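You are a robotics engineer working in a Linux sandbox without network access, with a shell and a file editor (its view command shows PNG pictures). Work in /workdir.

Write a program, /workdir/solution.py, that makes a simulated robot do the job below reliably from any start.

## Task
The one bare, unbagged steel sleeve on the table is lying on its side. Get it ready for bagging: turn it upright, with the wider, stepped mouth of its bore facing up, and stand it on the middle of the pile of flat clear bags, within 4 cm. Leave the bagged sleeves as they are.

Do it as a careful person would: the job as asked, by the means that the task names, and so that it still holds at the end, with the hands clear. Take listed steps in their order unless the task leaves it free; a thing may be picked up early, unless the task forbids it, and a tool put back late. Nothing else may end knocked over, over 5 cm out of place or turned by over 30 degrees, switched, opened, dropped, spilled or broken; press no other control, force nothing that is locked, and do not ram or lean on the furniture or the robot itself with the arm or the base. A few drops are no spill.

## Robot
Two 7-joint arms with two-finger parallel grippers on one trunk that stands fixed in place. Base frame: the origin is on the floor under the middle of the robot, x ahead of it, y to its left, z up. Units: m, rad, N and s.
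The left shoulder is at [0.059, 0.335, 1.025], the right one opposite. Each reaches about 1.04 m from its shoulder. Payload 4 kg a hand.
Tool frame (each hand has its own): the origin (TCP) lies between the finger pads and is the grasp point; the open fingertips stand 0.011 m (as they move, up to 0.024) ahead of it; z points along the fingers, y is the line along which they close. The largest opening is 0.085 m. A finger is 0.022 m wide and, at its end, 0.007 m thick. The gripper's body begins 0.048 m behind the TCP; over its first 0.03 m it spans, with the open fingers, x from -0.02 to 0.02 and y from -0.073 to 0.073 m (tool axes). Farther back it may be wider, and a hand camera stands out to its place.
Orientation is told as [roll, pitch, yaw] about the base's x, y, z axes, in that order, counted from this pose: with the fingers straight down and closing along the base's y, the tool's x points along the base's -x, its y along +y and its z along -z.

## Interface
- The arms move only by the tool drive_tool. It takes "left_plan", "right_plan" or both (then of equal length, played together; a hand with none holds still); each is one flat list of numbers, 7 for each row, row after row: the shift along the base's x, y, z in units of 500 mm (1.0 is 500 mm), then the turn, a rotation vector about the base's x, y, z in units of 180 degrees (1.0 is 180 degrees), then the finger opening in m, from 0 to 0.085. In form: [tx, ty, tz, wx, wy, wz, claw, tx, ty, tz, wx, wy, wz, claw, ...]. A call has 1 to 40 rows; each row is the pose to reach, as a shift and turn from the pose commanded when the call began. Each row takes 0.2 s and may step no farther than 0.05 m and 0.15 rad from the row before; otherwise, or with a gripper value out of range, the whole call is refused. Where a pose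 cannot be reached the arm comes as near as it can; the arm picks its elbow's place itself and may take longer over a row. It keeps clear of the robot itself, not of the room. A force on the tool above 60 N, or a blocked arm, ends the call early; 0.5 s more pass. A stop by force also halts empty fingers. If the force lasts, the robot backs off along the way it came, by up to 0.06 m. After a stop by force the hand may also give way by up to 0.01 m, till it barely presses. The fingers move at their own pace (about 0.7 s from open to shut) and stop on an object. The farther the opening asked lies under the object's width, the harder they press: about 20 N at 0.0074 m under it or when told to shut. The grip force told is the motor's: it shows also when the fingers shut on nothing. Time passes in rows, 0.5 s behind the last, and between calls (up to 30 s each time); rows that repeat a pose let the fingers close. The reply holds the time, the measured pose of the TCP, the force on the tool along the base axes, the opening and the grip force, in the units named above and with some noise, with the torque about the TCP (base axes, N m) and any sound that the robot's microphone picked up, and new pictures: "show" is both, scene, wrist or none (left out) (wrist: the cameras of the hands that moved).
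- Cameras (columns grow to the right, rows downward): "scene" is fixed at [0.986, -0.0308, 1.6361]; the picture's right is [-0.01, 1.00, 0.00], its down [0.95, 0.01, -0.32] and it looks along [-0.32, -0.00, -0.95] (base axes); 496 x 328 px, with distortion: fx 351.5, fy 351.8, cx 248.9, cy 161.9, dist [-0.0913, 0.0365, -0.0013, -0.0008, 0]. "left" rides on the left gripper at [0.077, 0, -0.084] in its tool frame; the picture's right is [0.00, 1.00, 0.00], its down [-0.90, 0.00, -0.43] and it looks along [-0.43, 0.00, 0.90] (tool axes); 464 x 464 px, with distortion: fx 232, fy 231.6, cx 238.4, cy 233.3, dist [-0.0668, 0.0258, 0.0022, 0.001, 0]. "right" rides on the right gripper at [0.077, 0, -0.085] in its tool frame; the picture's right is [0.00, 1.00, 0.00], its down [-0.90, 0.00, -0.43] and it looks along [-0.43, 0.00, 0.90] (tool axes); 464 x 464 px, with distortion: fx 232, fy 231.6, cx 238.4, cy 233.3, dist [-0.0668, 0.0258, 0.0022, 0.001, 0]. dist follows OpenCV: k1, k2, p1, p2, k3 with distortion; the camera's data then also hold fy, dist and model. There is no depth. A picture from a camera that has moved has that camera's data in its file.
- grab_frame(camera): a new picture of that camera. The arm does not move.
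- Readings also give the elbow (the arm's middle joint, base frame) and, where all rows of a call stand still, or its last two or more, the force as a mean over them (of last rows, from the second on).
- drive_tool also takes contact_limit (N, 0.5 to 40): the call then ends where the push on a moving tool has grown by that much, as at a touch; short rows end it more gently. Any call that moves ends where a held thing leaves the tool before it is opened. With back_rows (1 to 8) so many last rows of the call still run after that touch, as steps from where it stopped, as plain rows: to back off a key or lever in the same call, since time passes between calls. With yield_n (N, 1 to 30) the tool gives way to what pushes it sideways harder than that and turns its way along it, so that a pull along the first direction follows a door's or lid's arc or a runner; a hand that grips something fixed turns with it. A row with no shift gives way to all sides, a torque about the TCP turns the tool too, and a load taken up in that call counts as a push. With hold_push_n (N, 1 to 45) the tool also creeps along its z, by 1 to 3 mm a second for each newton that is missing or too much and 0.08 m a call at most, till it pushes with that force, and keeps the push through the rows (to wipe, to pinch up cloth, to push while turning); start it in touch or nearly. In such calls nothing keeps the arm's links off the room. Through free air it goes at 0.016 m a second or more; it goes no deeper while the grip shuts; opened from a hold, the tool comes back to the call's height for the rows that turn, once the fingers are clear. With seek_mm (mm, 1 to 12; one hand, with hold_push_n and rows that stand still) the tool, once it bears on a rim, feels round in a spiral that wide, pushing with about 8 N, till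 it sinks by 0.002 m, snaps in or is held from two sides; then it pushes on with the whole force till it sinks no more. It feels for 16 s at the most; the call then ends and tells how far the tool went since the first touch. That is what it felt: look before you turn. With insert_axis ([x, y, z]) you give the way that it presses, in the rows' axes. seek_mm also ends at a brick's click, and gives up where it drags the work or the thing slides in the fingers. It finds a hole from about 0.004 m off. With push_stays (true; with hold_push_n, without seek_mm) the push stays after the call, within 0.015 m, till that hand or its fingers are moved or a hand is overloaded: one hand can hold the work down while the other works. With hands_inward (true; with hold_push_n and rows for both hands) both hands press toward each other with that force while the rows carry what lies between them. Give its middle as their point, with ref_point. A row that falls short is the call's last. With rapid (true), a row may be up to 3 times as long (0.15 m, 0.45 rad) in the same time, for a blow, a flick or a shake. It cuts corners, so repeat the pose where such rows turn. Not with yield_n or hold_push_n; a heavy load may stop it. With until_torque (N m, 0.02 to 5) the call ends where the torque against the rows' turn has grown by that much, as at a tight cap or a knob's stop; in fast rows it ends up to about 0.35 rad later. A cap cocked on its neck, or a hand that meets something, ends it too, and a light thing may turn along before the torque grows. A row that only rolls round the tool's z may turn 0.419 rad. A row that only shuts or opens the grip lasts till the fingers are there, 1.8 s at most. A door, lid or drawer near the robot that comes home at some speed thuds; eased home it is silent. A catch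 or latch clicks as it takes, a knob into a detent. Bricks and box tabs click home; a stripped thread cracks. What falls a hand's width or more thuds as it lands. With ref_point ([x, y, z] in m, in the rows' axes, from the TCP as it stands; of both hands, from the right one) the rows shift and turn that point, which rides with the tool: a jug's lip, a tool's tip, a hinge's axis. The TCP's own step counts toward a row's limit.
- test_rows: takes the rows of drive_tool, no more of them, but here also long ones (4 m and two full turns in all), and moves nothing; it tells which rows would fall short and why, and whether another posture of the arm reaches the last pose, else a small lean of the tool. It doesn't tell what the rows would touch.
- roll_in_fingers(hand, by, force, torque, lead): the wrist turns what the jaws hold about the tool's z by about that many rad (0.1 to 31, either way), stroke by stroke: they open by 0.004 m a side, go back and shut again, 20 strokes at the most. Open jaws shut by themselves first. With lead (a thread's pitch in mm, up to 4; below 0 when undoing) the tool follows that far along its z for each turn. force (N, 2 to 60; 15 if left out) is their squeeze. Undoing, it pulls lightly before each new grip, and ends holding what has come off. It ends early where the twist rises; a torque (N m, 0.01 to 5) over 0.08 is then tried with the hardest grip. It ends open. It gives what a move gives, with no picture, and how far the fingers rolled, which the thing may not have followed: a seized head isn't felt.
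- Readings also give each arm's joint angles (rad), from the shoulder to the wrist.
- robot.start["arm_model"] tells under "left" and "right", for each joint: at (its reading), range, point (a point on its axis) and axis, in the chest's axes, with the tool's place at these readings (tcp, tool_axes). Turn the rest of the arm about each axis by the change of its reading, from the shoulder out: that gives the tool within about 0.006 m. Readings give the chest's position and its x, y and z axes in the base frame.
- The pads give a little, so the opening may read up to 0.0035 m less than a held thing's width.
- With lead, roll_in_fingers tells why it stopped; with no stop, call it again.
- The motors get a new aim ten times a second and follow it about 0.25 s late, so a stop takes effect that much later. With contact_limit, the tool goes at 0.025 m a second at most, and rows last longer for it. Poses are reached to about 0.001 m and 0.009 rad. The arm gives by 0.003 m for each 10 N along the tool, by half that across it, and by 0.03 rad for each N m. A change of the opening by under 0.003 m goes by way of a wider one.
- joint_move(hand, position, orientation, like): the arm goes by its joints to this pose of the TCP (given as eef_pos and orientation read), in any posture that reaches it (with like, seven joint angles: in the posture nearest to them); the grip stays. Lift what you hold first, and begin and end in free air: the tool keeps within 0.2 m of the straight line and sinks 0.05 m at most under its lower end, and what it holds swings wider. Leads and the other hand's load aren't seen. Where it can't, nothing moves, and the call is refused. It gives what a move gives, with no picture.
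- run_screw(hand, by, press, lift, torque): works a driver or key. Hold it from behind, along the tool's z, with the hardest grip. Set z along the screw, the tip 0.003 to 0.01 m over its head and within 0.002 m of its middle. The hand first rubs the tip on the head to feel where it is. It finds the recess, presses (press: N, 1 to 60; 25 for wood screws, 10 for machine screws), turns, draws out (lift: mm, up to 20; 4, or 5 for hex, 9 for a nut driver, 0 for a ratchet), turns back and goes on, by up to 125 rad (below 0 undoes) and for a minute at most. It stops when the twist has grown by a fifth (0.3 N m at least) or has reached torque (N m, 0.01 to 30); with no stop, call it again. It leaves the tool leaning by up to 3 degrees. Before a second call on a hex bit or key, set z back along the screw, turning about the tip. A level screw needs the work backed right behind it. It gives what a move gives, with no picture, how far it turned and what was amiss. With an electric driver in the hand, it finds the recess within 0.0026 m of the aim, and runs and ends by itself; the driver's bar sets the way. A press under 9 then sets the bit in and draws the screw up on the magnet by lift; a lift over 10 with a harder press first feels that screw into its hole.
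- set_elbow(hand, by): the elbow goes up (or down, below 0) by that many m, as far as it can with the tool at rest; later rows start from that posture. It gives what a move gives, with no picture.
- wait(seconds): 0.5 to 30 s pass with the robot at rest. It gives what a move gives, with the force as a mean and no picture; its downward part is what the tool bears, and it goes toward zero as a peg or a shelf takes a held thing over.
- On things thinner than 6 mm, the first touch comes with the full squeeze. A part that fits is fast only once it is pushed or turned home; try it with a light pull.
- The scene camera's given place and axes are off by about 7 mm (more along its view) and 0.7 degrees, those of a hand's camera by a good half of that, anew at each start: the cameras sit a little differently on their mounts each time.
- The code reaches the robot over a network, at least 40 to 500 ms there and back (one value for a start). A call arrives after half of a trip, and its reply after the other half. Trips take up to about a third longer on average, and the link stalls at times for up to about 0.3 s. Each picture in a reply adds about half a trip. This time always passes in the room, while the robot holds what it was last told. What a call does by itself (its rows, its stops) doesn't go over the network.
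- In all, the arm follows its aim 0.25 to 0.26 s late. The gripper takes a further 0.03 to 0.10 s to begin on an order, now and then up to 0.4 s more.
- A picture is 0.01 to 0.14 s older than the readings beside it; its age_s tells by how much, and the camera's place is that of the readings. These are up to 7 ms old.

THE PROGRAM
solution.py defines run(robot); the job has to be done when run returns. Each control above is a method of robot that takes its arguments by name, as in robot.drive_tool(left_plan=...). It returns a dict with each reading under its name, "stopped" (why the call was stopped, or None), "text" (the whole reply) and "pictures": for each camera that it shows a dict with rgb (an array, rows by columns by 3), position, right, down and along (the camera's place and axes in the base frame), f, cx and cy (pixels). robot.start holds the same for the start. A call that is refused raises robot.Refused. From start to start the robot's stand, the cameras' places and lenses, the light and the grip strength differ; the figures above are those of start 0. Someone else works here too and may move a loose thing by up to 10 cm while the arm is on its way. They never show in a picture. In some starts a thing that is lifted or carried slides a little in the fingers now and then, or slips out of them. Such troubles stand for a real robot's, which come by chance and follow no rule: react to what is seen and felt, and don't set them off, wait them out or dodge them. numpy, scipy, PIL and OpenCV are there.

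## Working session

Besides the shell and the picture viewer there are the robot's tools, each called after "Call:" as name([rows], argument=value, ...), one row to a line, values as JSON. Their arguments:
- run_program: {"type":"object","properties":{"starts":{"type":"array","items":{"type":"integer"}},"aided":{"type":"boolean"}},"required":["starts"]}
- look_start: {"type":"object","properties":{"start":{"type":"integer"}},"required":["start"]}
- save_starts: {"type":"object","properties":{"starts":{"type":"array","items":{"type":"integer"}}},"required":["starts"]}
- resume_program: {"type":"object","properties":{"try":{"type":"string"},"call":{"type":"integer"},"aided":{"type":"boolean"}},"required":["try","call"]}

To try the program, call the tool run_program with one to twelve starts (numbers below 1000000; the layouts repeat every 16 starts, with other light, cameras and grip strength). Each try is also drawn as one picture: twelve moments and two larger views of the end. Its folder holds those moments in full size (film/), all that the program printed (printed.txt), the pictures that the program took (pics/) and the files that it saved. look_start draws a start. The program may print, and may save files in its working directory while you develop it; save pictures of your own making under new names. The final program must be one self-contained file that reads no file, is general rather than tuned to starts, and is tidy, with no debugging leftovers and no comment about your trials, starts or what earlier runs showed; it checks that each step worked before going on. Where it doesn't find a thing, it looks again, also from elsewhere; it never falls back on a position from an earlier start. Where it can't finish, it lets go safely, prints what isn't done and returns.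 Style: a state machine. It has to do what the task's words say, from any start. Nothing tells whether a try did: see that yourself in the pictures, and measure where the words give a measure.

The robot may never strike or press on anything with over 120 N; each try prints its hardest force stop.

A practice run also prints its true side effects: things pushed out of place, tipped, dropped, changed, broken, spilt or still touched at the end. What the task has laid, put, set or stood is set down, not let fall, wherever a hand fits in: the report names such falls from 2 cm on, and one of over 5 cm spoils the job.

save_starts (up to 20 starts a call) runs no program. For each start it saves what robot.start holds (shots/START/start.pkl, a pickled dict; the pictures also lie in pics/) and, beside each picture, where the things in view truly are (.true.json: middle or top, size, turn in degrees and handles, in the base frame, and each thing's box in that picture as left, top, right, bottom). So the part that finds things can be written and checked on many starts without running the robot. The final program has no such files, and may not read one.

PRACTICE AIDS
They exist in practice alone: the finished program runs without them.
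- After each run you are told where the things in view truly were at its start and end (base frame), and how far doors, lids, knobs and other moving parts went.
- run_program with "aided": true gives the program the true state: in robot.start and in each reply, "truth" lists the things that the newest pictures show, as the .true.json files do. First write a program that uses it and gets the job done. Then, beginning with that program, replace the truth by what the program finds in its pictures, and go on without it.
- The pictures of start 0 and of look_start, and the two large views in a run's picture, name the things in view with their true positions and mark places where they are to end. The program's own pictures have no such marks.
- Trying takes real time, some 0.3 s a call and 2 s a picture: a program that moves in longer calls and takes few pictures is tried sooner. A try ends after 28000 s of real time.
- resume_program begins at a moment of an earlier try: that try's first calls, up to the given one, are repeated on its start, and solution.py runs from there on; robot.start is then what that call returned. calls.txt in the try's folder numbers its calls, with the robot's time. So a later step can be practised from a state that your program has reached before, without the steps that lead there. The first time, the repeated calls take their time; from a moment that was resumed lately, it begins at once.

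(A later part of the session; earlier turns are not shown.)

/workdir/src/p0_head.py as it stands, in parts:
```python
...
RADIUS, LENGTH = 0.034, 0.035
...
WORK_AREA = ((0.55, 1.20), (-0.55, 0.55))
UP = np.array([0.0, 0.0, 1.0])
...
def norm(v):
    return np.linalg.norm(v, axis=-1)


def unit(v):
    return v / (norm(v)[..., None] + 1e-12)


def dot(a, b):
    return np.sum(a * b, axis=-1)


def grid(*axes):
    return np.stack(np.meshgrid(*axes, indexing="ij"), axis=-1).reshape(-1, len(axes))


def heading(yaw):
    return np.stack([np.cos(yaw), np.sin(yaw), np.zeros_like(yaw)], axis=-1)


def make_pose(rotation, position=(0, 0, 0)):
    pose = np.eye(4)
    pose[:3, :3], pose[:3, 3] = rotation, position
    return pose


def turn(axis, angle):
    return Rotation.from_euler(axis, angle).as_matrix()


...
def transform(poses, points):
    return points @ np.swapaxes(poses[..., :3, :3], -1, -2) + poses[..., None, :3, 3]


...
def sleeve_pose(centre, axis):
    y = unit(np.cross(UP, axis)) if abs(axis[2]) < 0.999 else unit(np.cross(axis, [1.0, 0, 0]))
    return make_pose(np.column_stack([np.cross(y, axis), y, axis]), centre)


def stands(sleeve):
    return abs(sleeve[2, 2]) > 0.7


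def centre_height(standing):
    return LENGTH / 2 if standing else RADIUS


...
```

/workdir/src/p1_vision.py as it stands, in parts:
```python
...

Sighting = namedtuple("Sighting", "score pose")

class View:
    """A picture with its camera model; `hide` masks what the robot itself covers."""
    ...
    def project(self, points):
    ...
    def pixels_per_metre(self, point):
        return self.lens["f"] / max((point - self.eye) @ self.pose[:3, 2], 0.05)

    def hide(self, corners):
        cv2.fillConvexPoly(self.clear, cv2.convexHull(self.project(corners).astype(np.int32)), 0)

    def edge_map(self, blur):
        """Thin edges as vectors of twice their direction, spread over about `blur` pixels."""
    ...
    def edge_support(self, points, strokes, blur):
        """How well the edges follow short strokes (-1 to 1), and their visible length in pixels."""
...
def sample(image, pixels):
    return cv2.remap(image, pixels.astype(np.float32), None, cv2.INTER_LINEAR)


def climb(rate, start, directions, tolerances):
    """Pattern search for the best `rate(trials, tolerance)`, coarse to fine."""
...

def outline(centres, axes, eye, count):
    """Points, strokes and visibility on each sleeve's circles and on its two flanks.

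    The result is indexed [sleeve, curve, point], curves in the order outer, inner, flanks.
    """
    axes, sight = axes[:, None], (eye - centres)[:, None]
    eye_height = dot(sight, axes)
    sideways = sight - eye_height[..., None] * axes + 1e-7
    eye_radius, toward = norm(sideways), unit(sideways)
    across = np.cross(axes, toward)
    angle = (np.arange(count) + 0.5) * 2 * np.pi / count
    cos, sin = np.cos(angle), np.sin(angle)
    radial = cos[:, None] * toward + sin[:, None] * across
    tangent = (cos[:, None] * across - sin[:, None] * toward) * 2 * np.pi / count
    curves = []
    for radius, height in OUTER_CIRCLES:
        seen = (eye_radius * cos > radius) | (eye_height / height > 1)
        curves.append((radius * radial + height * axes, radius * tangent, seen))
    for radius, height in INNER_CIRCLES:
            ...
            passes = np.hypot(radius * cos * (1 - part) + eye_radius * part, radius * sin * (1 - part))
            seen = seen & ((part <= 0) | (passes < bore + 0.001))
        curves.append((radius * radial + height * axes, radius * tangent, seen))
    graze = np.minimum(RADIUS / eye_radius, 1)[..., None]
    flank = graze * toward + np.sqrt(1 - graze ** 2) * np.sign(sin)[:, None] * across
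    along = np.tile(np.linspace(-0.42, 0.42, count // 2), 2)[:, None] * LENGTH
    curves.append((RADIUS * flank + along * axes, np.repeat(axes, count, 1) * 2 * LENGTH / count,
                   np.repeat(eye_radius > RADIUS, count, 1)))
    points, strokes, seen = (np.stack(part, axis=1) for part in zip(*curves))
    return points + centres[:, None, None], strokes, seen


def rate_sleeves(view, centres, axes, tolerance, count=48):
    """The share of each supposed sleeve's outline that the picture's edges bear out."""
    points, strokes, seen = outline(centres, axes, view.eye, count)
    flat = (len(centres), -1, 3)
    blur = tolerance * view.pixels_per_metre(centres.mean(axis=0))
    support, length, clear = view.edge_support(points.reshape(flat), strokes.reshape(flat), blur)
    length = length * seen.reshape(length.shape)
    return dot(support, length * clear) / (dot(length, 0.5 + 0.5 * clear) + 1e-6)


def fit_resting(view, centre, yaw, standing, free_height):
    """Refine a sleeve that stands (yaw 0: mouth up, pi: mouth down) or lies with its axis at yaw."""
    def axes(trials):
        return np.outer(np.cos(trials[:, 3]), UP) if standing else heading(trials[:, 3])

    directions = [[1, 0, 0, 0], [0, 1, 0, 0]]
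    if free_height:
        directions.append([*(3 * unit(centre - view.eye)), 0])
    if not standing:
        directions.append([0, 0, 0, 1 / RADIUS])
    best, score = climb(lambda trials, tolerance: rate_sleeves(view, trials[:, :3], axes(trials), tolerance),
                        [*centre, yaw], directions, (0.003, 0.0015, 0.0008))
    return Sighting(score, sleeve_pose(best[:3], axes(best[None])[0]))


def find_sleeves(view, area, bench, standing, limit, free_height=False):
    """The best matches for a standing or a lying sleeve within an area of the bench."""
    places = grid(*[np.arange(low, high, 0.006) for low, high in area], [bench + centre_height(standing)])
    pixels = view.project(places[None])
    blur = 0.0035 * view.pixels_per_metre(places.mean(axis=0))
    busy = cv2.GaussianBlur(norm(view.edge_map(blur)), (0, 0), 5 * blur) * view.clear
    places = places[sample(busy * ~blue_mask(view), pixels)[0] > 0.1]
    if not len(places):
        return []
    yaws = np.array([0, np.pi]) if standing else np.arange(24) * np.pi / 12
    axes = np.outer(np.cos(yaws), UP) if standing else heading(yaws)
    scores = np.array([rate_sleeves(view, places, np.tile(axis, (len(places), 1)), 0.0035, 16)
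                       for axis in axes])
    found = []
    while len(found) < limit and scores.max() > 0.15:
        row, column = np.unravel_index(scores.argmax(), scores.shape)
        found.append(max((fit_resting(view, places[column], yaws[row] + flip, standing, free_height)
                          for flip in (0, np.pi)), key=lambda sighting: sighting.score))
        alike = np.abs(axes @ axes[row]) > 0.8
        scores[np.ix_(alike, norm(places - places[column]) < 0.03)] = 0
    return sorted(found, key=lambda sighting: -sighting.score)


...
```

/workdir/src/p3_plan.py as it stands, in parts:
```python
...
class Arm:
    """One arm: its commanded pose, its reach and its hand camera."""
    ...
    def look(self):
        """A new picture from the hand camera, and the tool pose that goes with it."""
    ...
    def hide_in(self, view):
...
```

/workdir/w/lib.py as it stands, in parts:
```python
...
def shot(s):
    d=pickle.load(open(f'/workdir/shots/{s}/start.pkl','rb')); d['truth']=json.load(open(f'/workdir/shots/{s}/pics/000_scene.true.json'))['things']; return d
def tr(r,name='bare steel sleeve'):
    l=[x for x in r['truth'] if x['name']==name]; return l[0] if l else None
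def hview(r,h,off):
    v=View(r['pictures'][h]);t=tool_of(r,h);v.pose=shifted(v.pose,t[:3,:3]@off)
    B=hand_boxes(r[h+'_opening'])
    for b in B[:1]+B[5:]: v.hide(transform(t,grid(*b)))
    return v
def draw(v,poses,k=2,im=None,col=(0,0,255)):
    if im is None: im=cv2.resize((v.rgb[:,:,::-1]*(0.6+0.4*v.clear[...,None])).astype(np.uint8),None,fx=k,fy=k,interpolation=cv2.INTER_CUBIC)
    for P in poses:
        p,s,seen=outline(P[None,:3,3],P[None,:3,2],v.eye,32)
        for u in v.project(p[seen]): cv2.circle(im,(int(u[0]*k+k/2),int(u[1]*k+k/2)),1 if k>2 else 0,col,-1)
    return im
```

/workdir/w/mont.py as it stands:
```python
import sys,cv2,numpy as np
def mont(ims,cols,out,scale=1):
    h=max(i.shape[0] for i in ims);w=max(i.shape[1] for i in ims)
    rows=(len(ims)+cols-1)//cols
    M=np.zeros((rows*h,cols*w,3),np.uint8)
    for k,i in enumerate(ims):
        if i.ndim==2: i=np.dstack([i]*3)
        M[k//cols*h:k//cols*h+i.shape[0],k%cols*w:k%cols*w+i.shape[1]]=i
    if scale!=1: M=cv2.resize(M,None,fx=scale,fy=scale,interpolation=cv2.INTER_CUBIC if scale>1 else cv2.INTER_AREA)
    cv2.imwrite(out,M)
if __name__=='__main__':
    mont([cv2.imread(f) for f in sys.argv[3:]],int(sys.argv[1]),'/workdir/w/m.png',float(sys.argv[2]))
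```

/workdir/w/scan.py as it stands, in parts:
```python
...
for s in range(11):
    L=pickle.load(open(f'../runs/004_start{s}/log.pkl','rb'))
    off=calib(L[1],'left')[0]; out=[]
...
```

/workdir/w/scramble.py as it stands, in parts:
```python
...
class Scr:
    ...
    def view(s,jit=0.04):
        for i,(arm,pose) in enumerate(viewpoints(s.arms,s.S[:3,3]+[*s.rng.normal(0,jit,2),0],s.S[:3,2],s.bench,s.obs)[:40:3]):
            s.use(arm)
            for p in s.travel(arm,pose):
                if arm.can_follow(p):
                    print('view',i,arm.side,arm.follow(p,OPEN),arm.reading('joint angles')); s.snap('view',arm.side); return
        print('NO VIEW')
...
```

Call:
save_starts(starts=[16,17,18,19,20,21,22,23,24,25,26,27,28,29,30,31,32,33,34,35])

```text
shots/16: start.pkl, pics/000_scene.true.json, pics/000_right.true.json, pics/000_left.true.json
shots/17: start.pkl, pics/000_scene.true.json, pics/000_right.true.json, pics/000_left.true.json
shots/18: start.pkl, pics/000_scene.true.json, pics/000_right.true.json, pics/000_left.true.json
shots/19: start.pkl, pics/000_scene.true.json, pics/000_right.true.json, pics/000_left.true.json
shots/20: start.pkl, pics/000_scene.true.json, pics/000_right.true.json, pics/000_left.true.json
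shots/21: start.pkl, pics/000_scene.true.json, pics/000_right.true.json, pics/000_left.true.json
shots/22: start.pkl, pics/000_scene.true.json, pics/000_right.true.json, pics/000_left.true.json
shots/23: start.pkl, pics/000_scene.true.json, pics/000_right.true.json, pics/000_left.true.json
shots/24: start.pkl, pics/000_scene.true.json, pics/000_right.true.json, pics/000_left.true.json
shots/25: start.pkl, pics/000_scene.true.json, pics/000_right.true.json, pics/000_left.true.json
shots/26: start.pkl, pics/000_scene.true.json, pics/000_right.true.json, pics/000_left.true.json
shots/27: start.pkl, pics/000_scene.true.json, pics/000_right.true.json, pics/000_left.true.json
shots/28: start.pkl, pics/000_scene.true.json, pics/000_right.true.json, pics/000_left.true.json
shots/29: start.pkl, pics/000_scene.true.json, pics/000_right.true.json, pics/000_left.true.json
shots/30: start.pkl, pics/000_scene.true.json, pics/000_right.true.json, pics/000_left.true.json
shots/31: start.pkl, pics/000_scene.true.json, pics/000_right.true.json, pics/000_left.true.json
shots/32: start.pkl, pics/000_scene.true.json, pics/000_right.true.json, pics/000_left.true.json
shots/33: start.pkl, pics/000_scene.true.json, pics/000_right.true.json, pics/000_left.true.json
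shots/34: start.pkl, pics/000_scene.true.json, pics/000_right.true.json, pics/000_left.true.json
shots/35: start.pkl, pics/000_scene.true.json, pics/000_right.true.json, pics/000_left.true.json
```

```bash
cd /workdir; grep -HE "NO |CANNOT|DIFFERS|untangle False|^(view|park).* False|stopped|^\[False|^\[True, False|True, True, False" runs/006_*/out.txt | sed 's/np.float64//g; s/runs.006_//; s/.out.txt//' | cut -c1-260 | head -20; python3 - <<'EOF'
import re,glob,numpy as np
for f in sorted(glob.glob('/workdir/runs/006_*/out.txt')):
    for i,l in enumerate(open(f)):
        if l.startswith('truth'):
            n=[float(x) for x in re.findall(r'-?\d+\.?\d*(?:e-?\d+)?',l)]
            d=np.array(n[:3])-n[5:8]
            if np.linalg.norm(d)>0.008: print(f[-15:-8],i,d.round(3),n[4],end=' | ')
EOF
```

```text
start16:NO PLAN
start16:NO PLAN
start16:park right False [-0.415, 1.077, -1.686, 1.89, -1.52, -1.621, 3.061]
start18:NO PLAN
start19:NO PLAN
start20:CANNOT PARK
start20:NO PLAN
start21:[True, True, True, 0.0343, [-0.166, 1.567, -0.963, 0.642, -0.274, 0.892, 1.705], False, 'stopped in row 15 (right hand): the held thing left the tool; the commanded pose is now the measured one', [-0.279, 1.494, -1.091, 0.963, -0.056, 0.539, 2.36], Fal
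start21:NO PLAN
start21:NO PLAN
start22:NO PLAN
start23:NO PLAN
start24:NO PLAN
start24:NO PLAN
start21 7 [-0.038  0.095  0.002] 89.0 | start23 37 [ 0.014 -0.001  0.   ] 90.0 | 
```

```bash
cd /workdir/w; cat >> lib.py <<'EOF'
class Fake:
    def __init__(s,start): s.start=start; s.pic=None
    def grab_frame(s,camera): return {'pictures':{camera:s.pic}}
def entry_view(e):
    v=View(e['pic'])
    if e['cam']!='scene': v.pose=e['pose'].copy()
    v.clear=e['clear'].astype(np.float32); return v
def load(): return pickle.load(open('/workdir/w/data.pkl','rb'))
EOF
cat > mkdata.py <<'EOF'
from lib import *
D=[]
def add(name,tag,cam,pic,S,arms,f,replies,pile,**k):
    for a,r in zip(arms,replies): a.reply=r
    tool=None
    if cam=='scene':
        v=View(pic)
        for a in arms: a.hide_in(v)
    else:
        f.pic=pic; v,tool=arms[cam=='right'].look()
    D.append(dict(name=name,tag=tag,cam=cam,pic=pic,S=S,pose=v.pose,clear=v.clear.astype(bool),tool=tool,pile=pile,**k))
def setup(d):
    f=Fake(d); c=np.array(tr(d)['centre']); return f,[Arm(f,h) for h in('left','right')],sleeve_pose(c,heading(np.radians(167.))),c+[0.004,0.029,-0.034]
for s in range(36):
    d=shot(s); f,arms,S,pile=setup(d); add(f's{s}','start','scene',d['pictures']['scene'],S,arms,f,[d,d],pile)
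    if s<12:
        L=pickle.load(open(f'../runs/004_start{s}/log.pkl','rb'))
        for k,tag in ((0,'view'),(1,'pre'),(9,'back'),(10,'view'),(6,'held'),(4,'held')):
            r=L[k];S=sleeve_pose(np.array(tr(r)['centre']),UP if k>5 else heading(np.radians(167.)))
            add(f'n{s}_{k}',tag,'left',r['pictures']['left'],S,arms,f,[r,r],pile,grip=(make_pose(turn('y',np.radians(130))),0.068,0.085))
for p in ['../runs/005_start17']+sorted(glob.glob('../runs/006_*')):
    d,L=pickle.load(open(p+'/log.pkl','rb')); f,arms,S,pile=setup(d)
    for k,e in enumerate(L): add(f'r{p[-2:]}_{k}',e['tag'],e['cam'],e['pic'],e['S'],arms,f,e['replies'],pile,grip=e.get('grip'),t=tr(e))
pickle.dump(D,open('data.pkl','wb'))
import collections; print(collections.Counter((e['tag'],int(round(e['S'][2,2]))) for e in D))
ims=[]
for tag,n in(('scene',24),('view',48)):
  for e in [e for e in D if e['tag']==tag and e['name'][0]=='r'][:n]:
    v=entry_view(e);u=v.project(e['S'][:3,3]);h=int(0.055*v.pixels_per_metre(e['S'][:3,3]))
    im=cv2.resize(cv2.getRectSubPix(np.ascontiguousarray(e['pic']['rgb'][:,:,::-1]),(2*h,2*h),(float(u[0]),float(u[1]))),(130,130),interpolation=cv2.INTER_CUBIC)
    cv2.putText(im,e['name']+' %.1f'%(unit(v.eye-e['S'][:3,3])@e['S'][:3,2]),(2,10),0,0.38,(0,0,255));ims.append(im)
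mont(ims,12,'m.png')
EOF
python3 mkdata.py
```

```text
Counter({('pre', 0): 52, ('view', 0): 48, ('held', 0): 47, ('start', 0): 36, ('back', 0): 36, ('scene', 0): 26, ('back', 1): 14, ('view', 1): 14, ('held', 1): 14, ('scene', -1): 7, ('held', -1): 6, ('back', -1): 5, ('view', -1): 5, ('pre', -1): 3, ('scene', 1): 3})
```

View /workdir/w/m.png

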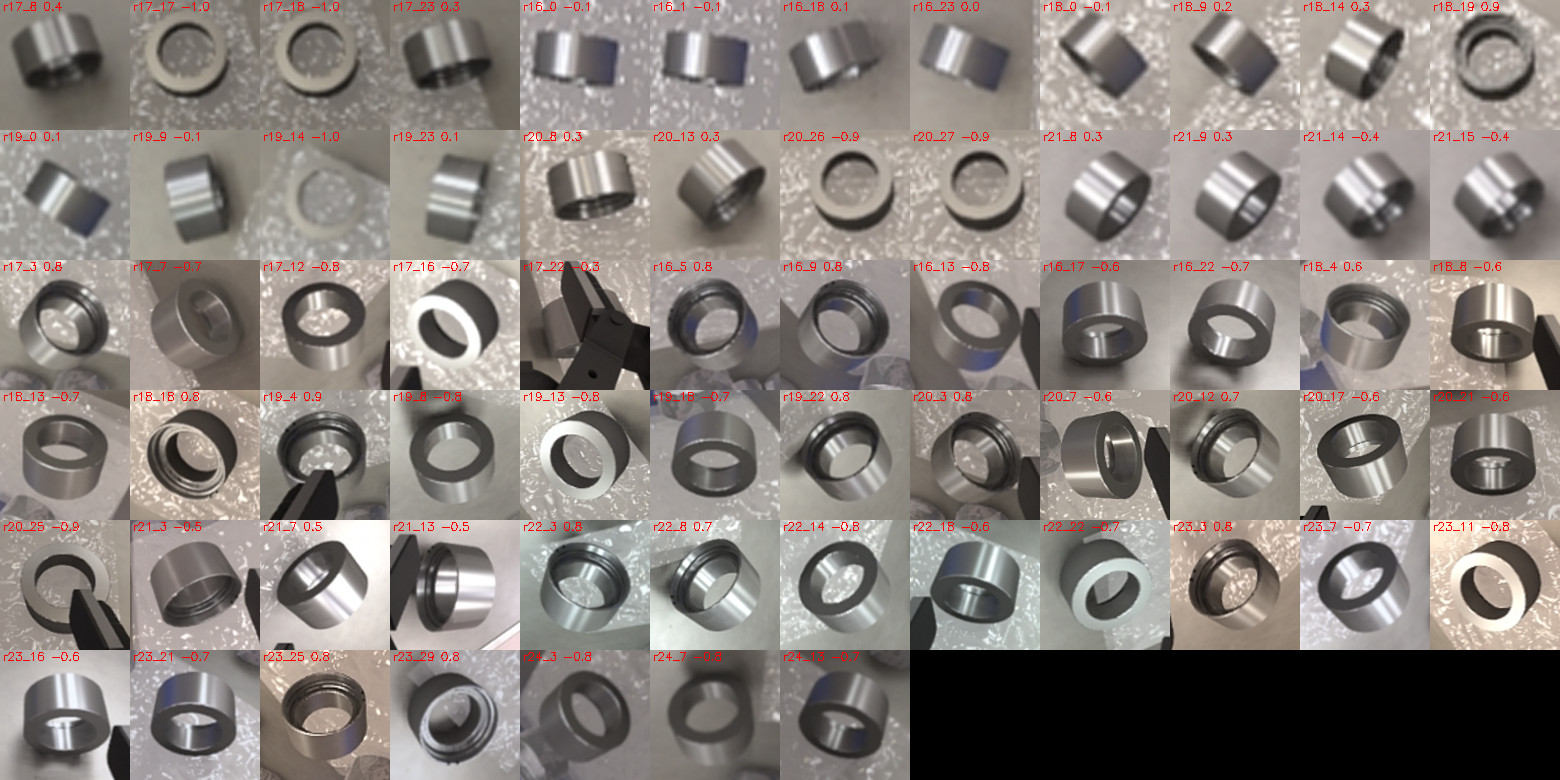

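```bash
cd /workdir/w; python3 - <<'EOF'
s=open('mkdata.py').read()
s=s.replace("pickle.dump(D,","for e in D:\n    if e['name'].startswith('r21_') and int(e['name'][4:])>=2: e['S']=sleeve_pose(e['S'][:3,3],-e['S'][:3,2])\nD=[e for e in D if e['name'] not in('r21_1',)]\npickle.dump(D,")
open('mkdata.py','w').write(s)
s=open('../src/p1_vision.py').read()
a=s.index('def outline(');b=s.index('def fit_resting')
s=s[:a]+'''def facing(centres, axes, eye):
    """The eye's height along and distance from each axis, and unit vectors toward and across it."""
    sight = (eye - centres)[:, None]
    height = dot(sight, axes[:, None])
    sideways = sight - height[..., None] * axes[:, None] + 1e-7
    return height, norm(sideways), unit(sideways), np.cross(axes[:, None], unit(sideways))


def outline(centres, axes, eye, count):
    """Points, strokes and visibility on each sleeve's circles and on its two flanks.

    The result is indexed [sleeve, curve, point], curves in the order outer, inner, flanks.
    """
    eye_height, eye_radius, toward, across = facing(centres, axes, eye)
    axes = axes[:, None]
'''+s[s.index('    angle = (np.arange(count) + 0.5)'):b]+'''def wall_finish(view, centres, axes):
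    """Relative variation of brightness around and along each sleeve's outer wall.

    Bare steel varies around the wall only; film and clutter vary both ways.
    """
    _, eye_radius, toward, across = facing(centres, axes, view.eye)
    angle = (np.arccos(np.minimum(RADIUS / eye_radius, 1)) * np.linspace(-0.7, 0.7, 12))[..., None]
    ring = centres[:, None] + RADIUS * (np.cos(angle) * toward + np.sin(angle) * across)
    pixels = [view.project(ring + height * axes[:, None]) for height in np.linspace(-0.3, 0.3, 4) * LENGTH]
    wall = np.log([sample(view.grey, row) + 20 for row in pixels])
    weight = np.min([sample(view.clear, row) for row in pixels], axis=0) + 1e-6
    weight /= weight.sum(axis=1, keepdims=True)
    shade = wall.mean(axis=0)
    around = np.sqrt(dot(weight, (shade - dot(weight, shade)[:, None]) ** 2))
    return around, dot(weight, wall.std(axis=0))


'''+s[b:]
s=s.replace('''    scores = np.array([rate_sleeves(view, places, np.tile(axis, (len(places), 1)), 0.0035, 16)
                       for axis in axes])
''','''    scores = np.zeros((len(axes), len(places)))
    for row, axis in enumerate(axes):
        axis = np.tile(axis, (len(places), 1))
        around, along = wall_finish(view, places, axis)
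        sheen = 1 if standing else around / (around + along + 0.03)
        scores[row] = rate_sleeves(view, places, axis, 0.0035, 16) * sheen
''').replace('scores.max() > 0.15','scores.max() > 0.1')
open('../src/p1_vision.py','w').write(s)
EOF
python3 mkdata.py >/dev/null; cat > cands.py <<'EOF'
from lib import *
from multiprocessing import Pool
cv2.setNumThreads(1)
D=[e for e in load() if e['tag'] in('start','scene','view','pre','back')]
def work(i):
    e=D[i];v=entry_view(e);c=e['S'][:3,3];sc=e['cam']=='scene'
    area=WORK_AREA if sc else [(x-0.2,x+0.2) for x in c[:2]] if e['tag']=='view' else [(x-0.08,x+0.08) for x in c[:2]]
    t=time.process_time();F=[f for st in(False,True) for f in find_sleeves(v,area,0.767,st,4,not sc)]
    return [tuple(f) for f in F],time.process_time()-t
R=Pool(2).map(work,range(len(D)))
pickle.dump({e['name']:r[0] for e,r in zip(D,R)},open('cands.pkl','wb')); print(np.mean([r[1] for r in R]))
EOF
export OMP_NUM_THREADS=1 OPENBLAS_NUM_THREADS=1; time python3 cands.py
```

```text
1.9425984724257033
real	4m18.712s
user	7m30.827s
sys	0m34.319s
```

```bash
cd /workdir/w; cat > feats.py <<'EOF'
from lib import *
C=pickle.load(open('cands.pkl','rb'));rows=[]
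for e in load():
    if e['name'] not in C: continue
    v=entry_view(e);S=e['S'];sc=e['cam']=='scene';hit=False
    for s,P in C[e['name']]:
        d=norm(P[:3,3]-S[:3,3]);ok=d<(0.035 if sc else 0.01) and abs(P[:3,2]@S[:3,2])>0.97
        ar,al=[float(x[0]) for x in wall_finish(v,P[None,:3,3],P[None,:3,2])]
        hit|=ok
        rows.append((e['name'],sc,stands(P),ok,float(s),ar,al,P[:3,2]@S[:3,2],d,unit(v.eye-S[:3,3])@S[:3,2],P[:3,3]-e['pile']))
    if not hit: print('MISS',e['name'],e['tag'],round(S[2,2]),end='; ')
pickle.dump(rows,open('rows.pkl','wb'))
ims=[]
for sc in(True,False):
  for st in(False,True):
    im=np.full((400,500,3),255,np.uint8)
    for x in range(0,500,50): im[:,x]=200
    for y in range(0,400,40): im[y]=200
    for r in rows:
        if r[1]==sc and r[2]==st:
            y=r[6]*4 if st else r[5]/(r[5]+r[6]+0.03)
            cv2.circle(im,(int(r[4]*500),int(400-400*y)),2,((0,160,0) if r[7]>0 or sc else (255,0,0)) if r[3] else (0,0,255) if r[8]>0.035 else (0,200,255),-1)
    cv2.putText(im,f'scene={sc} stands={st}',(5,15),0,0.5,0);ims.append(im)
mont(ims,2,'m.png')
EOF
python3 feats.py
```

```text
MISS s14 start 0; MISS s26 start 0; MISS r17_8 scene 0; MISS r17_22 view 0; MISS r17_23 scene 0; MISS r19_9 scene 0; MISS r19_21 back 0; MISS r19_23 scene 0; MISS r20_8 scene 0; MISS r20_13 scene 0; MISS r21_12 back 0; MISS r21_14 scene 0; MISS r21_15 scene 0; MISS r22_4 scene 0; MISS r22_7 back 0; MISS r22_9 scene 0; MISS r22_10 scene 0; MISS r24_8 scene 0; MISS r24_9 scene 0; MISS r24_14 scene 0; MISS r24_15 scene 0; 
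```

View /workdir/w/m.png

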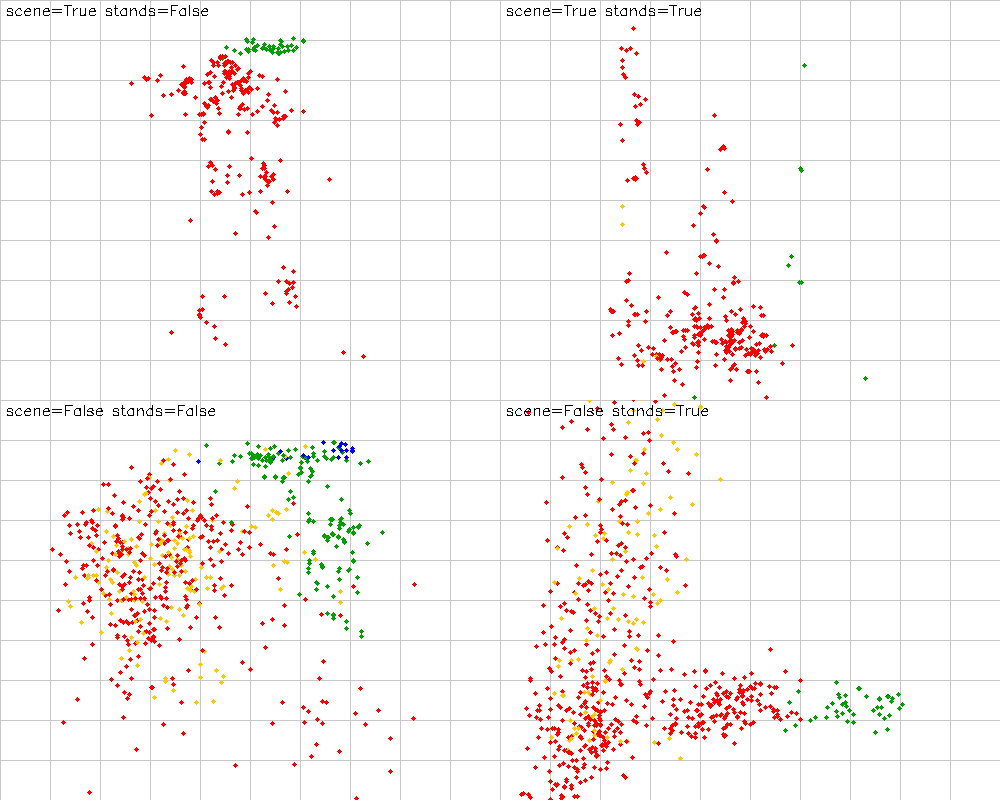

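```bash
cd /workdir/w; export OMP_NUM_THREADS=1 OPENBLAS_NUM_THREADS=1; python3 - <<'EOF'
import pickle
print([(r[0],round(float(r[9]),1)) for r in pickle.load(open('rows.pkl','rb')) if r[3] and not r[1] and r[7]<0])
s=open('../src/p1_vision.py').read()
a=s.index('def rate_sleeves(');b=s.index('def wall_finish')
s=s[:a]+'''def rate_sleeves(view, centres, axes, tolerance, count=48):
    """The share of each supposed outline that the edges bear out; its weakest side counts most."""
    points, strokes, seen = outline(centres, axes, view.eye, count)
    blur = tolerance * view.pixels_per_metre(centres.mean(axis=0))
    support, length, clear = view.edge_support(points, strokes, blur)
    across = facing(centres, axes, view.eye)[3][:, 0]
    plane = np.stack([across, np.cross(unit(view.eye - centres), across)], axis=2)
    place, run = (points - centres[:, None]) @ plane, np.abs(strokes @ plane)
    side = np.where(run[..., 0] > run[..., 1], place[..., 1] > 0, 2 + (place[..., 0] > 0))
    borne, whole = support * clear * length * seen, (0.5 + 0.5 * clear) * length * seen
    shares = np.array([dot(borne, side == k) / (dot(whole, side == k) + 1e-6) for k in range(4)])
    return 0.65 * shares.mean(axis=0) + 0.35 * shares.min(axis=0)


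'''+s[b:]
s=s.replace('''    """Points, strokes and visibility on each sleeve's circles and on its two flanks.

    The result is indexed [sleeve, curve, point], curves in the order outer, inner, flanks.
    """''','''    """Points, strokes and their visibility on each sleeve's circles and on its two flanks."""''')
s=s.replace('''(np.stack(part, axis=1) for part in zip(*curves))
    return points + centres[:, None, None]''','''(np.concatenate(part, axis=1) for part in zip(*curves))
    return points + centres[:, None]''')
open('../src/p1_vision.py','w').write(s)
EOF
python3 cands.py; python3 feats.py
```

```text
[('n8_0', 0.8), ('r17_4', -0.0), ('r17_9', 0.0), ('r18_1', -0.0), ('r18_3', 0.0), ('r19_5', -0.0), ('r19_19', -0.0), ('r20_4', -0.0), ('r20_6', 0.0), ('r20_9', 0.0), ('r20_14', 0.0), ('r20_16', 0.0), ('r21_0', -0.0), ('r22_11', 0.0), ('r23_4', 0.0), ('r23_22', 0.0), ('r23_24', 0.0), ('r24_0', 0.0), ('r24_2', -0.0)]
2.130267334787149
MISS r17_22 view 0; MISS r17_23 scene 0; MISS r19_21 back 0; MISS r21_13 view 0; MISS r21_14 scene 0; MISS r21_15 scene 0; MISS r22_7 back 0; MISS r24_8 scene 0; MISS r24_9 scene 0; 
```

View /workdir/w/m.png

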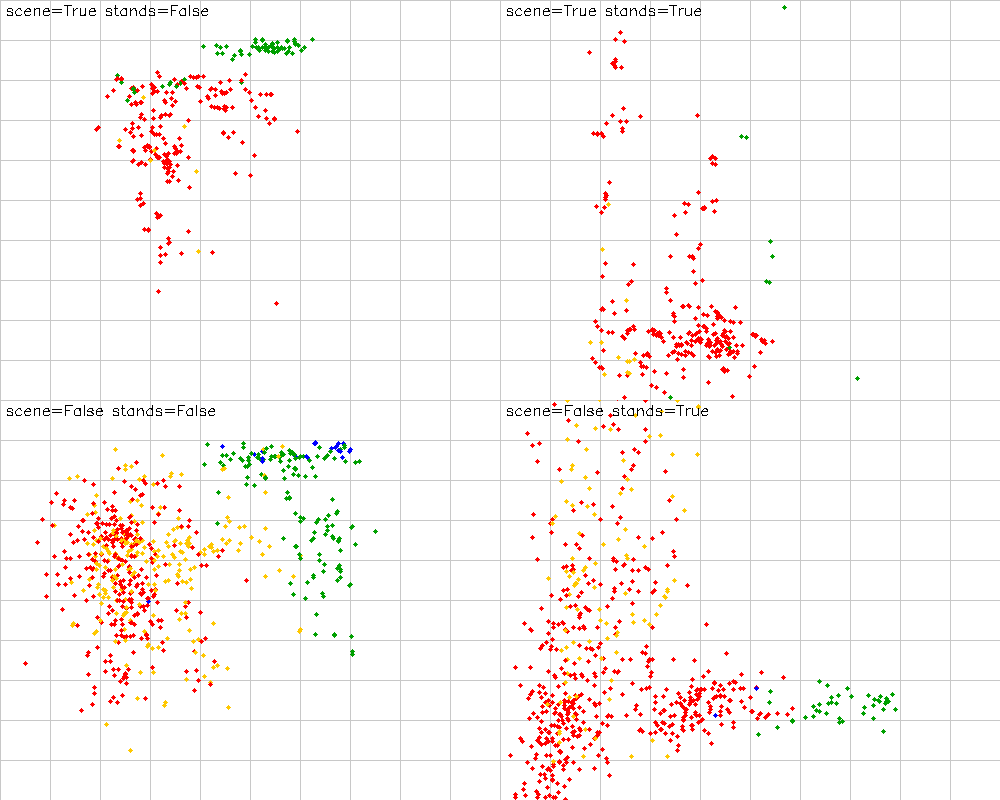

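```bash
cd /workdir/w; export OMP_NUM_THREADS=1; cat > f2.py <<'EOF'
from lib import *
C=pickle.load(open('cands.pkl','rb'));ims=[];A=[];M=[]
def crop(e,v,P,txt):
    u=v.project(P[:3,3]);h=int(0.06*v.pixels_per_metre(P[:3,3]));k=4
    im=cv2.resize(cv2.getRectSubPix(draw(v,[P],k),(2*h*k,2*h*k),(float(u[0]*k),float(u[1]*k))),(150,150),interpolation=cv2.INTER_AREA)
    cv2.putText(im,e['name']+' '+txt,(2,10),0,0.4,(0,255,255));ims.append(im)
for e in load():
    if e['name'] not in C: continue
    v=entry_view(e);S=e['S'];sc=e['cam']=='scene'
    if e['name'] in 'r17_23 r19_21 r21_13 r21_14 r22_7 r24_8'.split():
        s,P=min(C[e['name']],key=lambda c:norm(c[1][:3,3]-S[:3,3]));crop(e,v,S,'T');crop(e,v,P,'%.2f %d'%(s,1000*norm(P[:3,3]-S[:3,3])))
    for s,P in C[e['name']]:
        d=norm(P[:3,3]-S[:3,3]);ok=d<(0.035 if sc else 0.01) and abs(P[:3,2]@S[:3,2])>0.97
        ar,al=[float(x[0]) for x in wall_finish(v,P[None,:3,3],P[None,:3,2])]
        if not stands(P) and d>0.05 and s+0.04*ar/(al+0.03)>0.65: crop(e,v,P,'F %.2f'%s)
        if stands(P) and s>0.42 and (ok or d>0.05):
            pts=transform(P,np.concatenate([r*heading(np.arange(48)*np.pi/24)+UP*h for r in(0.024,0.028,0.032) for h in(-0.014,-0.005,0.005,0.014)]))
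            px=v.project(pts[None]);g=sample(v.grey,px)[sample(v.clear,px)>0.99]
            px=v.project(transform(P,0.052*heading(np.arange(48)*np.pi/24))[None]);o=np.median(sample(v.grey,px)[sample(v.clear,px)>0.99])
            A.append((sc,ok,s,np.percentile(g,10)/o,np.percentile(g,10)/np.percentile(g,85)))
        c=unit(v.eye-S[:3,3])@S[:3,2]
        if ok and not sc and abs(c)>0.3 and s>0.4:
            ax=P[:3,2]*np.sign(unit(v.eye-P[:3,3])@P[:3,2]);Q=sleeve_pose(P[:3,3],ax)
            px=v.project(transform(Q,np.array([r*heading(np.arange(48)*np.pi/24)+UP*0.0175 for r in np.linspace(0.0258,0.0312,7)])))
            g=np.log(sample(v.grey,px)+20);okk=sample(v.clear,px).min(0)>0.99
            y=np.arctan2(ax[1],ax[0]) if not stands(P) else 0
            a,b=[fit_resting(v,P[:3,3],y+f,stands(P),True).score for f in(0,np.pi)]
            M.append((c>0,abs(c),np.median(g.std(0)[okk]),a-b,np.median((g[:-2]+g[2:]-2*g[1:-1]).std(0)[okk])))
A=np.array(A);M=np.array(M)
for sc in(1,0):
    for ok in(1,0):
        a=A[(A[:,0]==sc)&(A[:,1]==ok)];print('scene',sc,'bare',ok,len(a),*[np.percentile(a[:,k],[0,5,50,95,100]).round(2) for k in(2,3,4)])
for st in(1,0):
    a=M[M[:,0]==st];print('stepped',st,len(a),*[np.percentile(a[:,k],[0,5,50,95,100]).round(3) for k in(1,2,3,4)])
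mont(ims[:20],10,'m.png')
EOF
python3 f2.py
```

```text
scene 1 bare 1 9 [0.46 0.47 0.54 0.66 0.72] [0.25 0.26 0.47 0.93 0.96] [0.26 0.26 0.37 0.72 0.75]
scene 1 bare 0 85 [0.42 0.42 0.45 0.52 0.54] [0.35 0.4  0.71 1.01 1.14] [0.37 0.41 0.69 0.75 0.78]
scene 0 bare 1 44 [0.43 0.52 0.68 0.78 0.79] [0.2  0.26 0.28 0.34 0.4 ] [0.2  0.23 0.32 0.39 0.4 ]
scene 0 bare 0 54 [0.42 0.42 0.46 0.56 0.58] [0.68 0.69 0.79 1.01 1.1 ] [0.52 0.56 0.6  0.66 0.69]
stepped 1 113 [0.507 0.645 0.911 0.972 0.975] [0.044 0.065 0.137 0.177 0.209] [0.035 0.053 0.131 0.239 0.467] [0.018 0.025 0.113 0.222 0.332]
stepped 0 61 [0.305 0.312 0.64  0.92  0.968] [0.004 0.007 0.013 0.065 0.166] [-0.425 -0.326 -0.183 -0.072 -0.051] [0.002 0.004 0.013 0.023 0.04 ]
```

View /workdir/w/m.png

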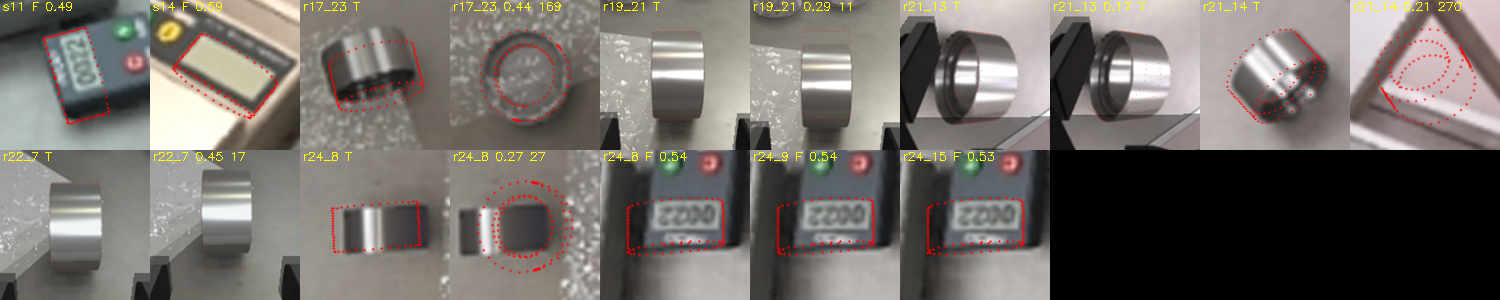

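```bash
cd /workdir/w; export OMP_NUM_THREADS=1; python3 - <<'EOF'
s=open('../src/p1_vision.py').read()
a=s.index('def wall_finish(')
s=s[:a]+'''def wall_sheen(view, centres, axes):
    """How much more each outer wall's brightness varies around than along it, as bare steel's does."""
    _, eye_radius, toward, across = facing(centres, axes, view.eye)
    angle = (np.arccos(np.minimum(RADIUS / eye_radius, 1)) * np.linspace(-0.7, 0.7, 12))[..., None]
    ring = centres[:, None] + RADIUS * (np.cos(angle) * toward + np.sin(angle) * across)
    pixels = [view.project(ring + height * axes[:, None]) for height in np.linspace(-0.3, 0.3, 4) * LENGTH]
    wall = np.log([sample(view.grey, row) + 20 for row in pixels])
    weight = np.min([sample(view.clear, row) for row in pixels], axis=0) + 1e-6
    weight /= weight.sum(axis=1, keepdims=True)
    shade = wall.mean(axis=0)
    around = np.sqrt(dot(weight, (shade - dot(weight, shade)[:, None]) ** 2))
    return around / (dot(weight, wall.std(axis=0)) + 0.03)


def paleness(view, sleeve):
    """The sleeve's darkest parts against its brightest and its surroundings; a bag makes it pale."""
    ring = heading(np.arange(48) * np.pi / 24)

    def shades(points):
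        pixels = view.project(transform(sleeve, points)[None])
        return sample(view.grey, pixels)[sample(view.clear, pixels) > 0.99]

    body = shades(np.vstack([radius * ring + height * UP for radius, height
                             in grid((0.024, 0.028, 0.032), (-0.014, -0.005, 0.005, 0.014))]))
    around = shades(1.5 * RADIUS * ring)
    if not len(body) or not len(around):
        return 1.0
    return 2 * np.percentile(body, 10) / (np.percentile(body, 85) + np.median(around) + 1)


def fit_resting(view, sleeve, tolerances=(0.003, 0.0015, 0.0008)):
    """Refine the pose of a standing or lying sleeve; its height too, where the view shows it."""
    centre, axis = sleeve[:3, 3], sleeve[:3, 2]
    sight = unit(centre - view.eye)

    def axes(trials):
        return np.tile(UP * np.sign(axis[2]), (len(trials), 1)) if stands(sleeve) else heading(trials[:, 3])

    directions = [[1, 0, 0, 0], [0, 1, 0, 0]]
    if view.is_close(centre) and abs(sight @ axis) > 0.3:
        directions.append([*(3 * sight), 0])
    if not stands(sleeve):
        directions.append([0, 0, 0, 1 / RADIUS])
    best, score = climb(lambda trials, tolerance: rate_sleeves(view, trials[:, :3], axes(trials), tolerance),
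                        [*centre, np.arctan2(axis[1], axis[0])], directions, tolerances)
    return score, sleeve_pose(best[:3], axes(best[None])[0])


def examine(view, guess):
    """Fit a resting sleeve both ways round and judge whether it is the bare one."""
    fits = [fit_resting(view, sleeve_pose(guess[:3, 3], way * guess[:3, 2])) for way in (1, -1)]
    worse, (score, pose) = sorted(fits, key=lambda fit: fit[0])
    reverse = fit_resting(view, sleeve_pose(pose[:3, 3], -pose[:3, 2]), (0.0015, 0.0008))
    lead = abs(score - max(worse[0], reverse[0]))
    if reverse[0] > score:
        score, pose = reverse
    if stands(pose):
        bonus = np.interp(paleness(view, pose), (0.4, 0.6), (0.15, -0.15))
    else:
        bonus = 0.04 * min(wall_sheen(view, pose[None, :3, 3], pose[None, :3, 2])[0], 7)
    mouth_known = (view.is_close(pose[:3, 3]) and lead > 0.025
                   and abs(unit(view.eye - pose[:3, 3]) @ pose[:3, 2]) > 0.3)
    return Sighting(score + bonus, score, mouth_known, pose)


def find_sleeves(view, area, bench, standing, limit):
    """The best matches for a standing or a lying sleeve within an area of the bench."""
    places = grid(*[np.arange(low, high, 0.006) for low, high in area], [bench + centre_height(standing)])
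    blur = 0.0035 * view.pixels_per_metre(places.mean(axis=0))
    busy = cv2.GaussianBlur(norm(view.edge_map(blur)), (0, 0), 5 * blur) * view.clear * ~blue_mask(view)
    places = places[sample(busy, view.project(places[:, None]))[:, 0] > 0.1]
    if not len(places):
        return []
    # An odd count lets the reversed axes fall between the others.
    axes = np.array([UP, -UP]) if standing else heading(np.arange(27) * 2 * np.pi / 27)
    scores = np.zeros((len(axes), len(places)))
    for row, axis in enumerate(axes):
        axis = np.tile(axis, (len(places), 1))
        scores[row] = rate_sleeves(view, places, axis, 0.0035, 16)
        if not standing:
            scores[row] *= 1 - 1 / (1.5 + wall_sheen(view, places, axis))
    found = []
    while len(found) < limit and scores.max() > 0.15:
        row, column = np.unravel_index(scores.argmax(), scores.shape)
        found.append(examine(view, sleeve_pose(places[column], axes[row])))
        scores[np.ix_(np.abs(axes @ axes[row]) > 0.9, norm(places - places[column]) < 0.03)] = 0
    return found


def blue_mask(view):
    red, green, blue = np.moveaxis(view.rgb, 2, 0)
    return (blue > 2.2 * red + 15) & (blue > 1.4 * green)


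'''
s=s.replace('Sighting = namedtuple("Sighting", "score pose")','Sighting = namedtuple("Sighting", "bareness outline mouth_known pose")')
s=s.replace('''    def hide(self''','''    def is_close(self, point):
        return norm(point - self.eye) < 0.5

    def hide(self''')
open('../src/p1_vision.py','w').write(s)
EOF
python3 -c "
from lib import *
D=load();ims=[]
for e in [e for e in D if e['tag']=='start'][1::6]+[e for e in D if e['tag']=='view'][1::11][:6]:
    v=entry_view(e);a=np.arange(-0.18,0.18,0.002)
    im=sample(v.rgb*v.clear[...,None],v.project((grid(a,a,[0])+e['pile']).reshape(180,180,3)))
    ims.append(im[:,:,::-1].astype(np.uint8))
    L=np.log(cv2.GaussianBlur(im,(0,0),1.5)+10);ch=(L[...,2]-L[...,1])*0.6+0.4*(L[...,0]-L[...,1])
    ims.append(np.clip(128+1500*(ch-np.median(ch)),0,255).astype(np.uint8))
mont(ims,8,'m.png')
"
```

```text
(no output)
```

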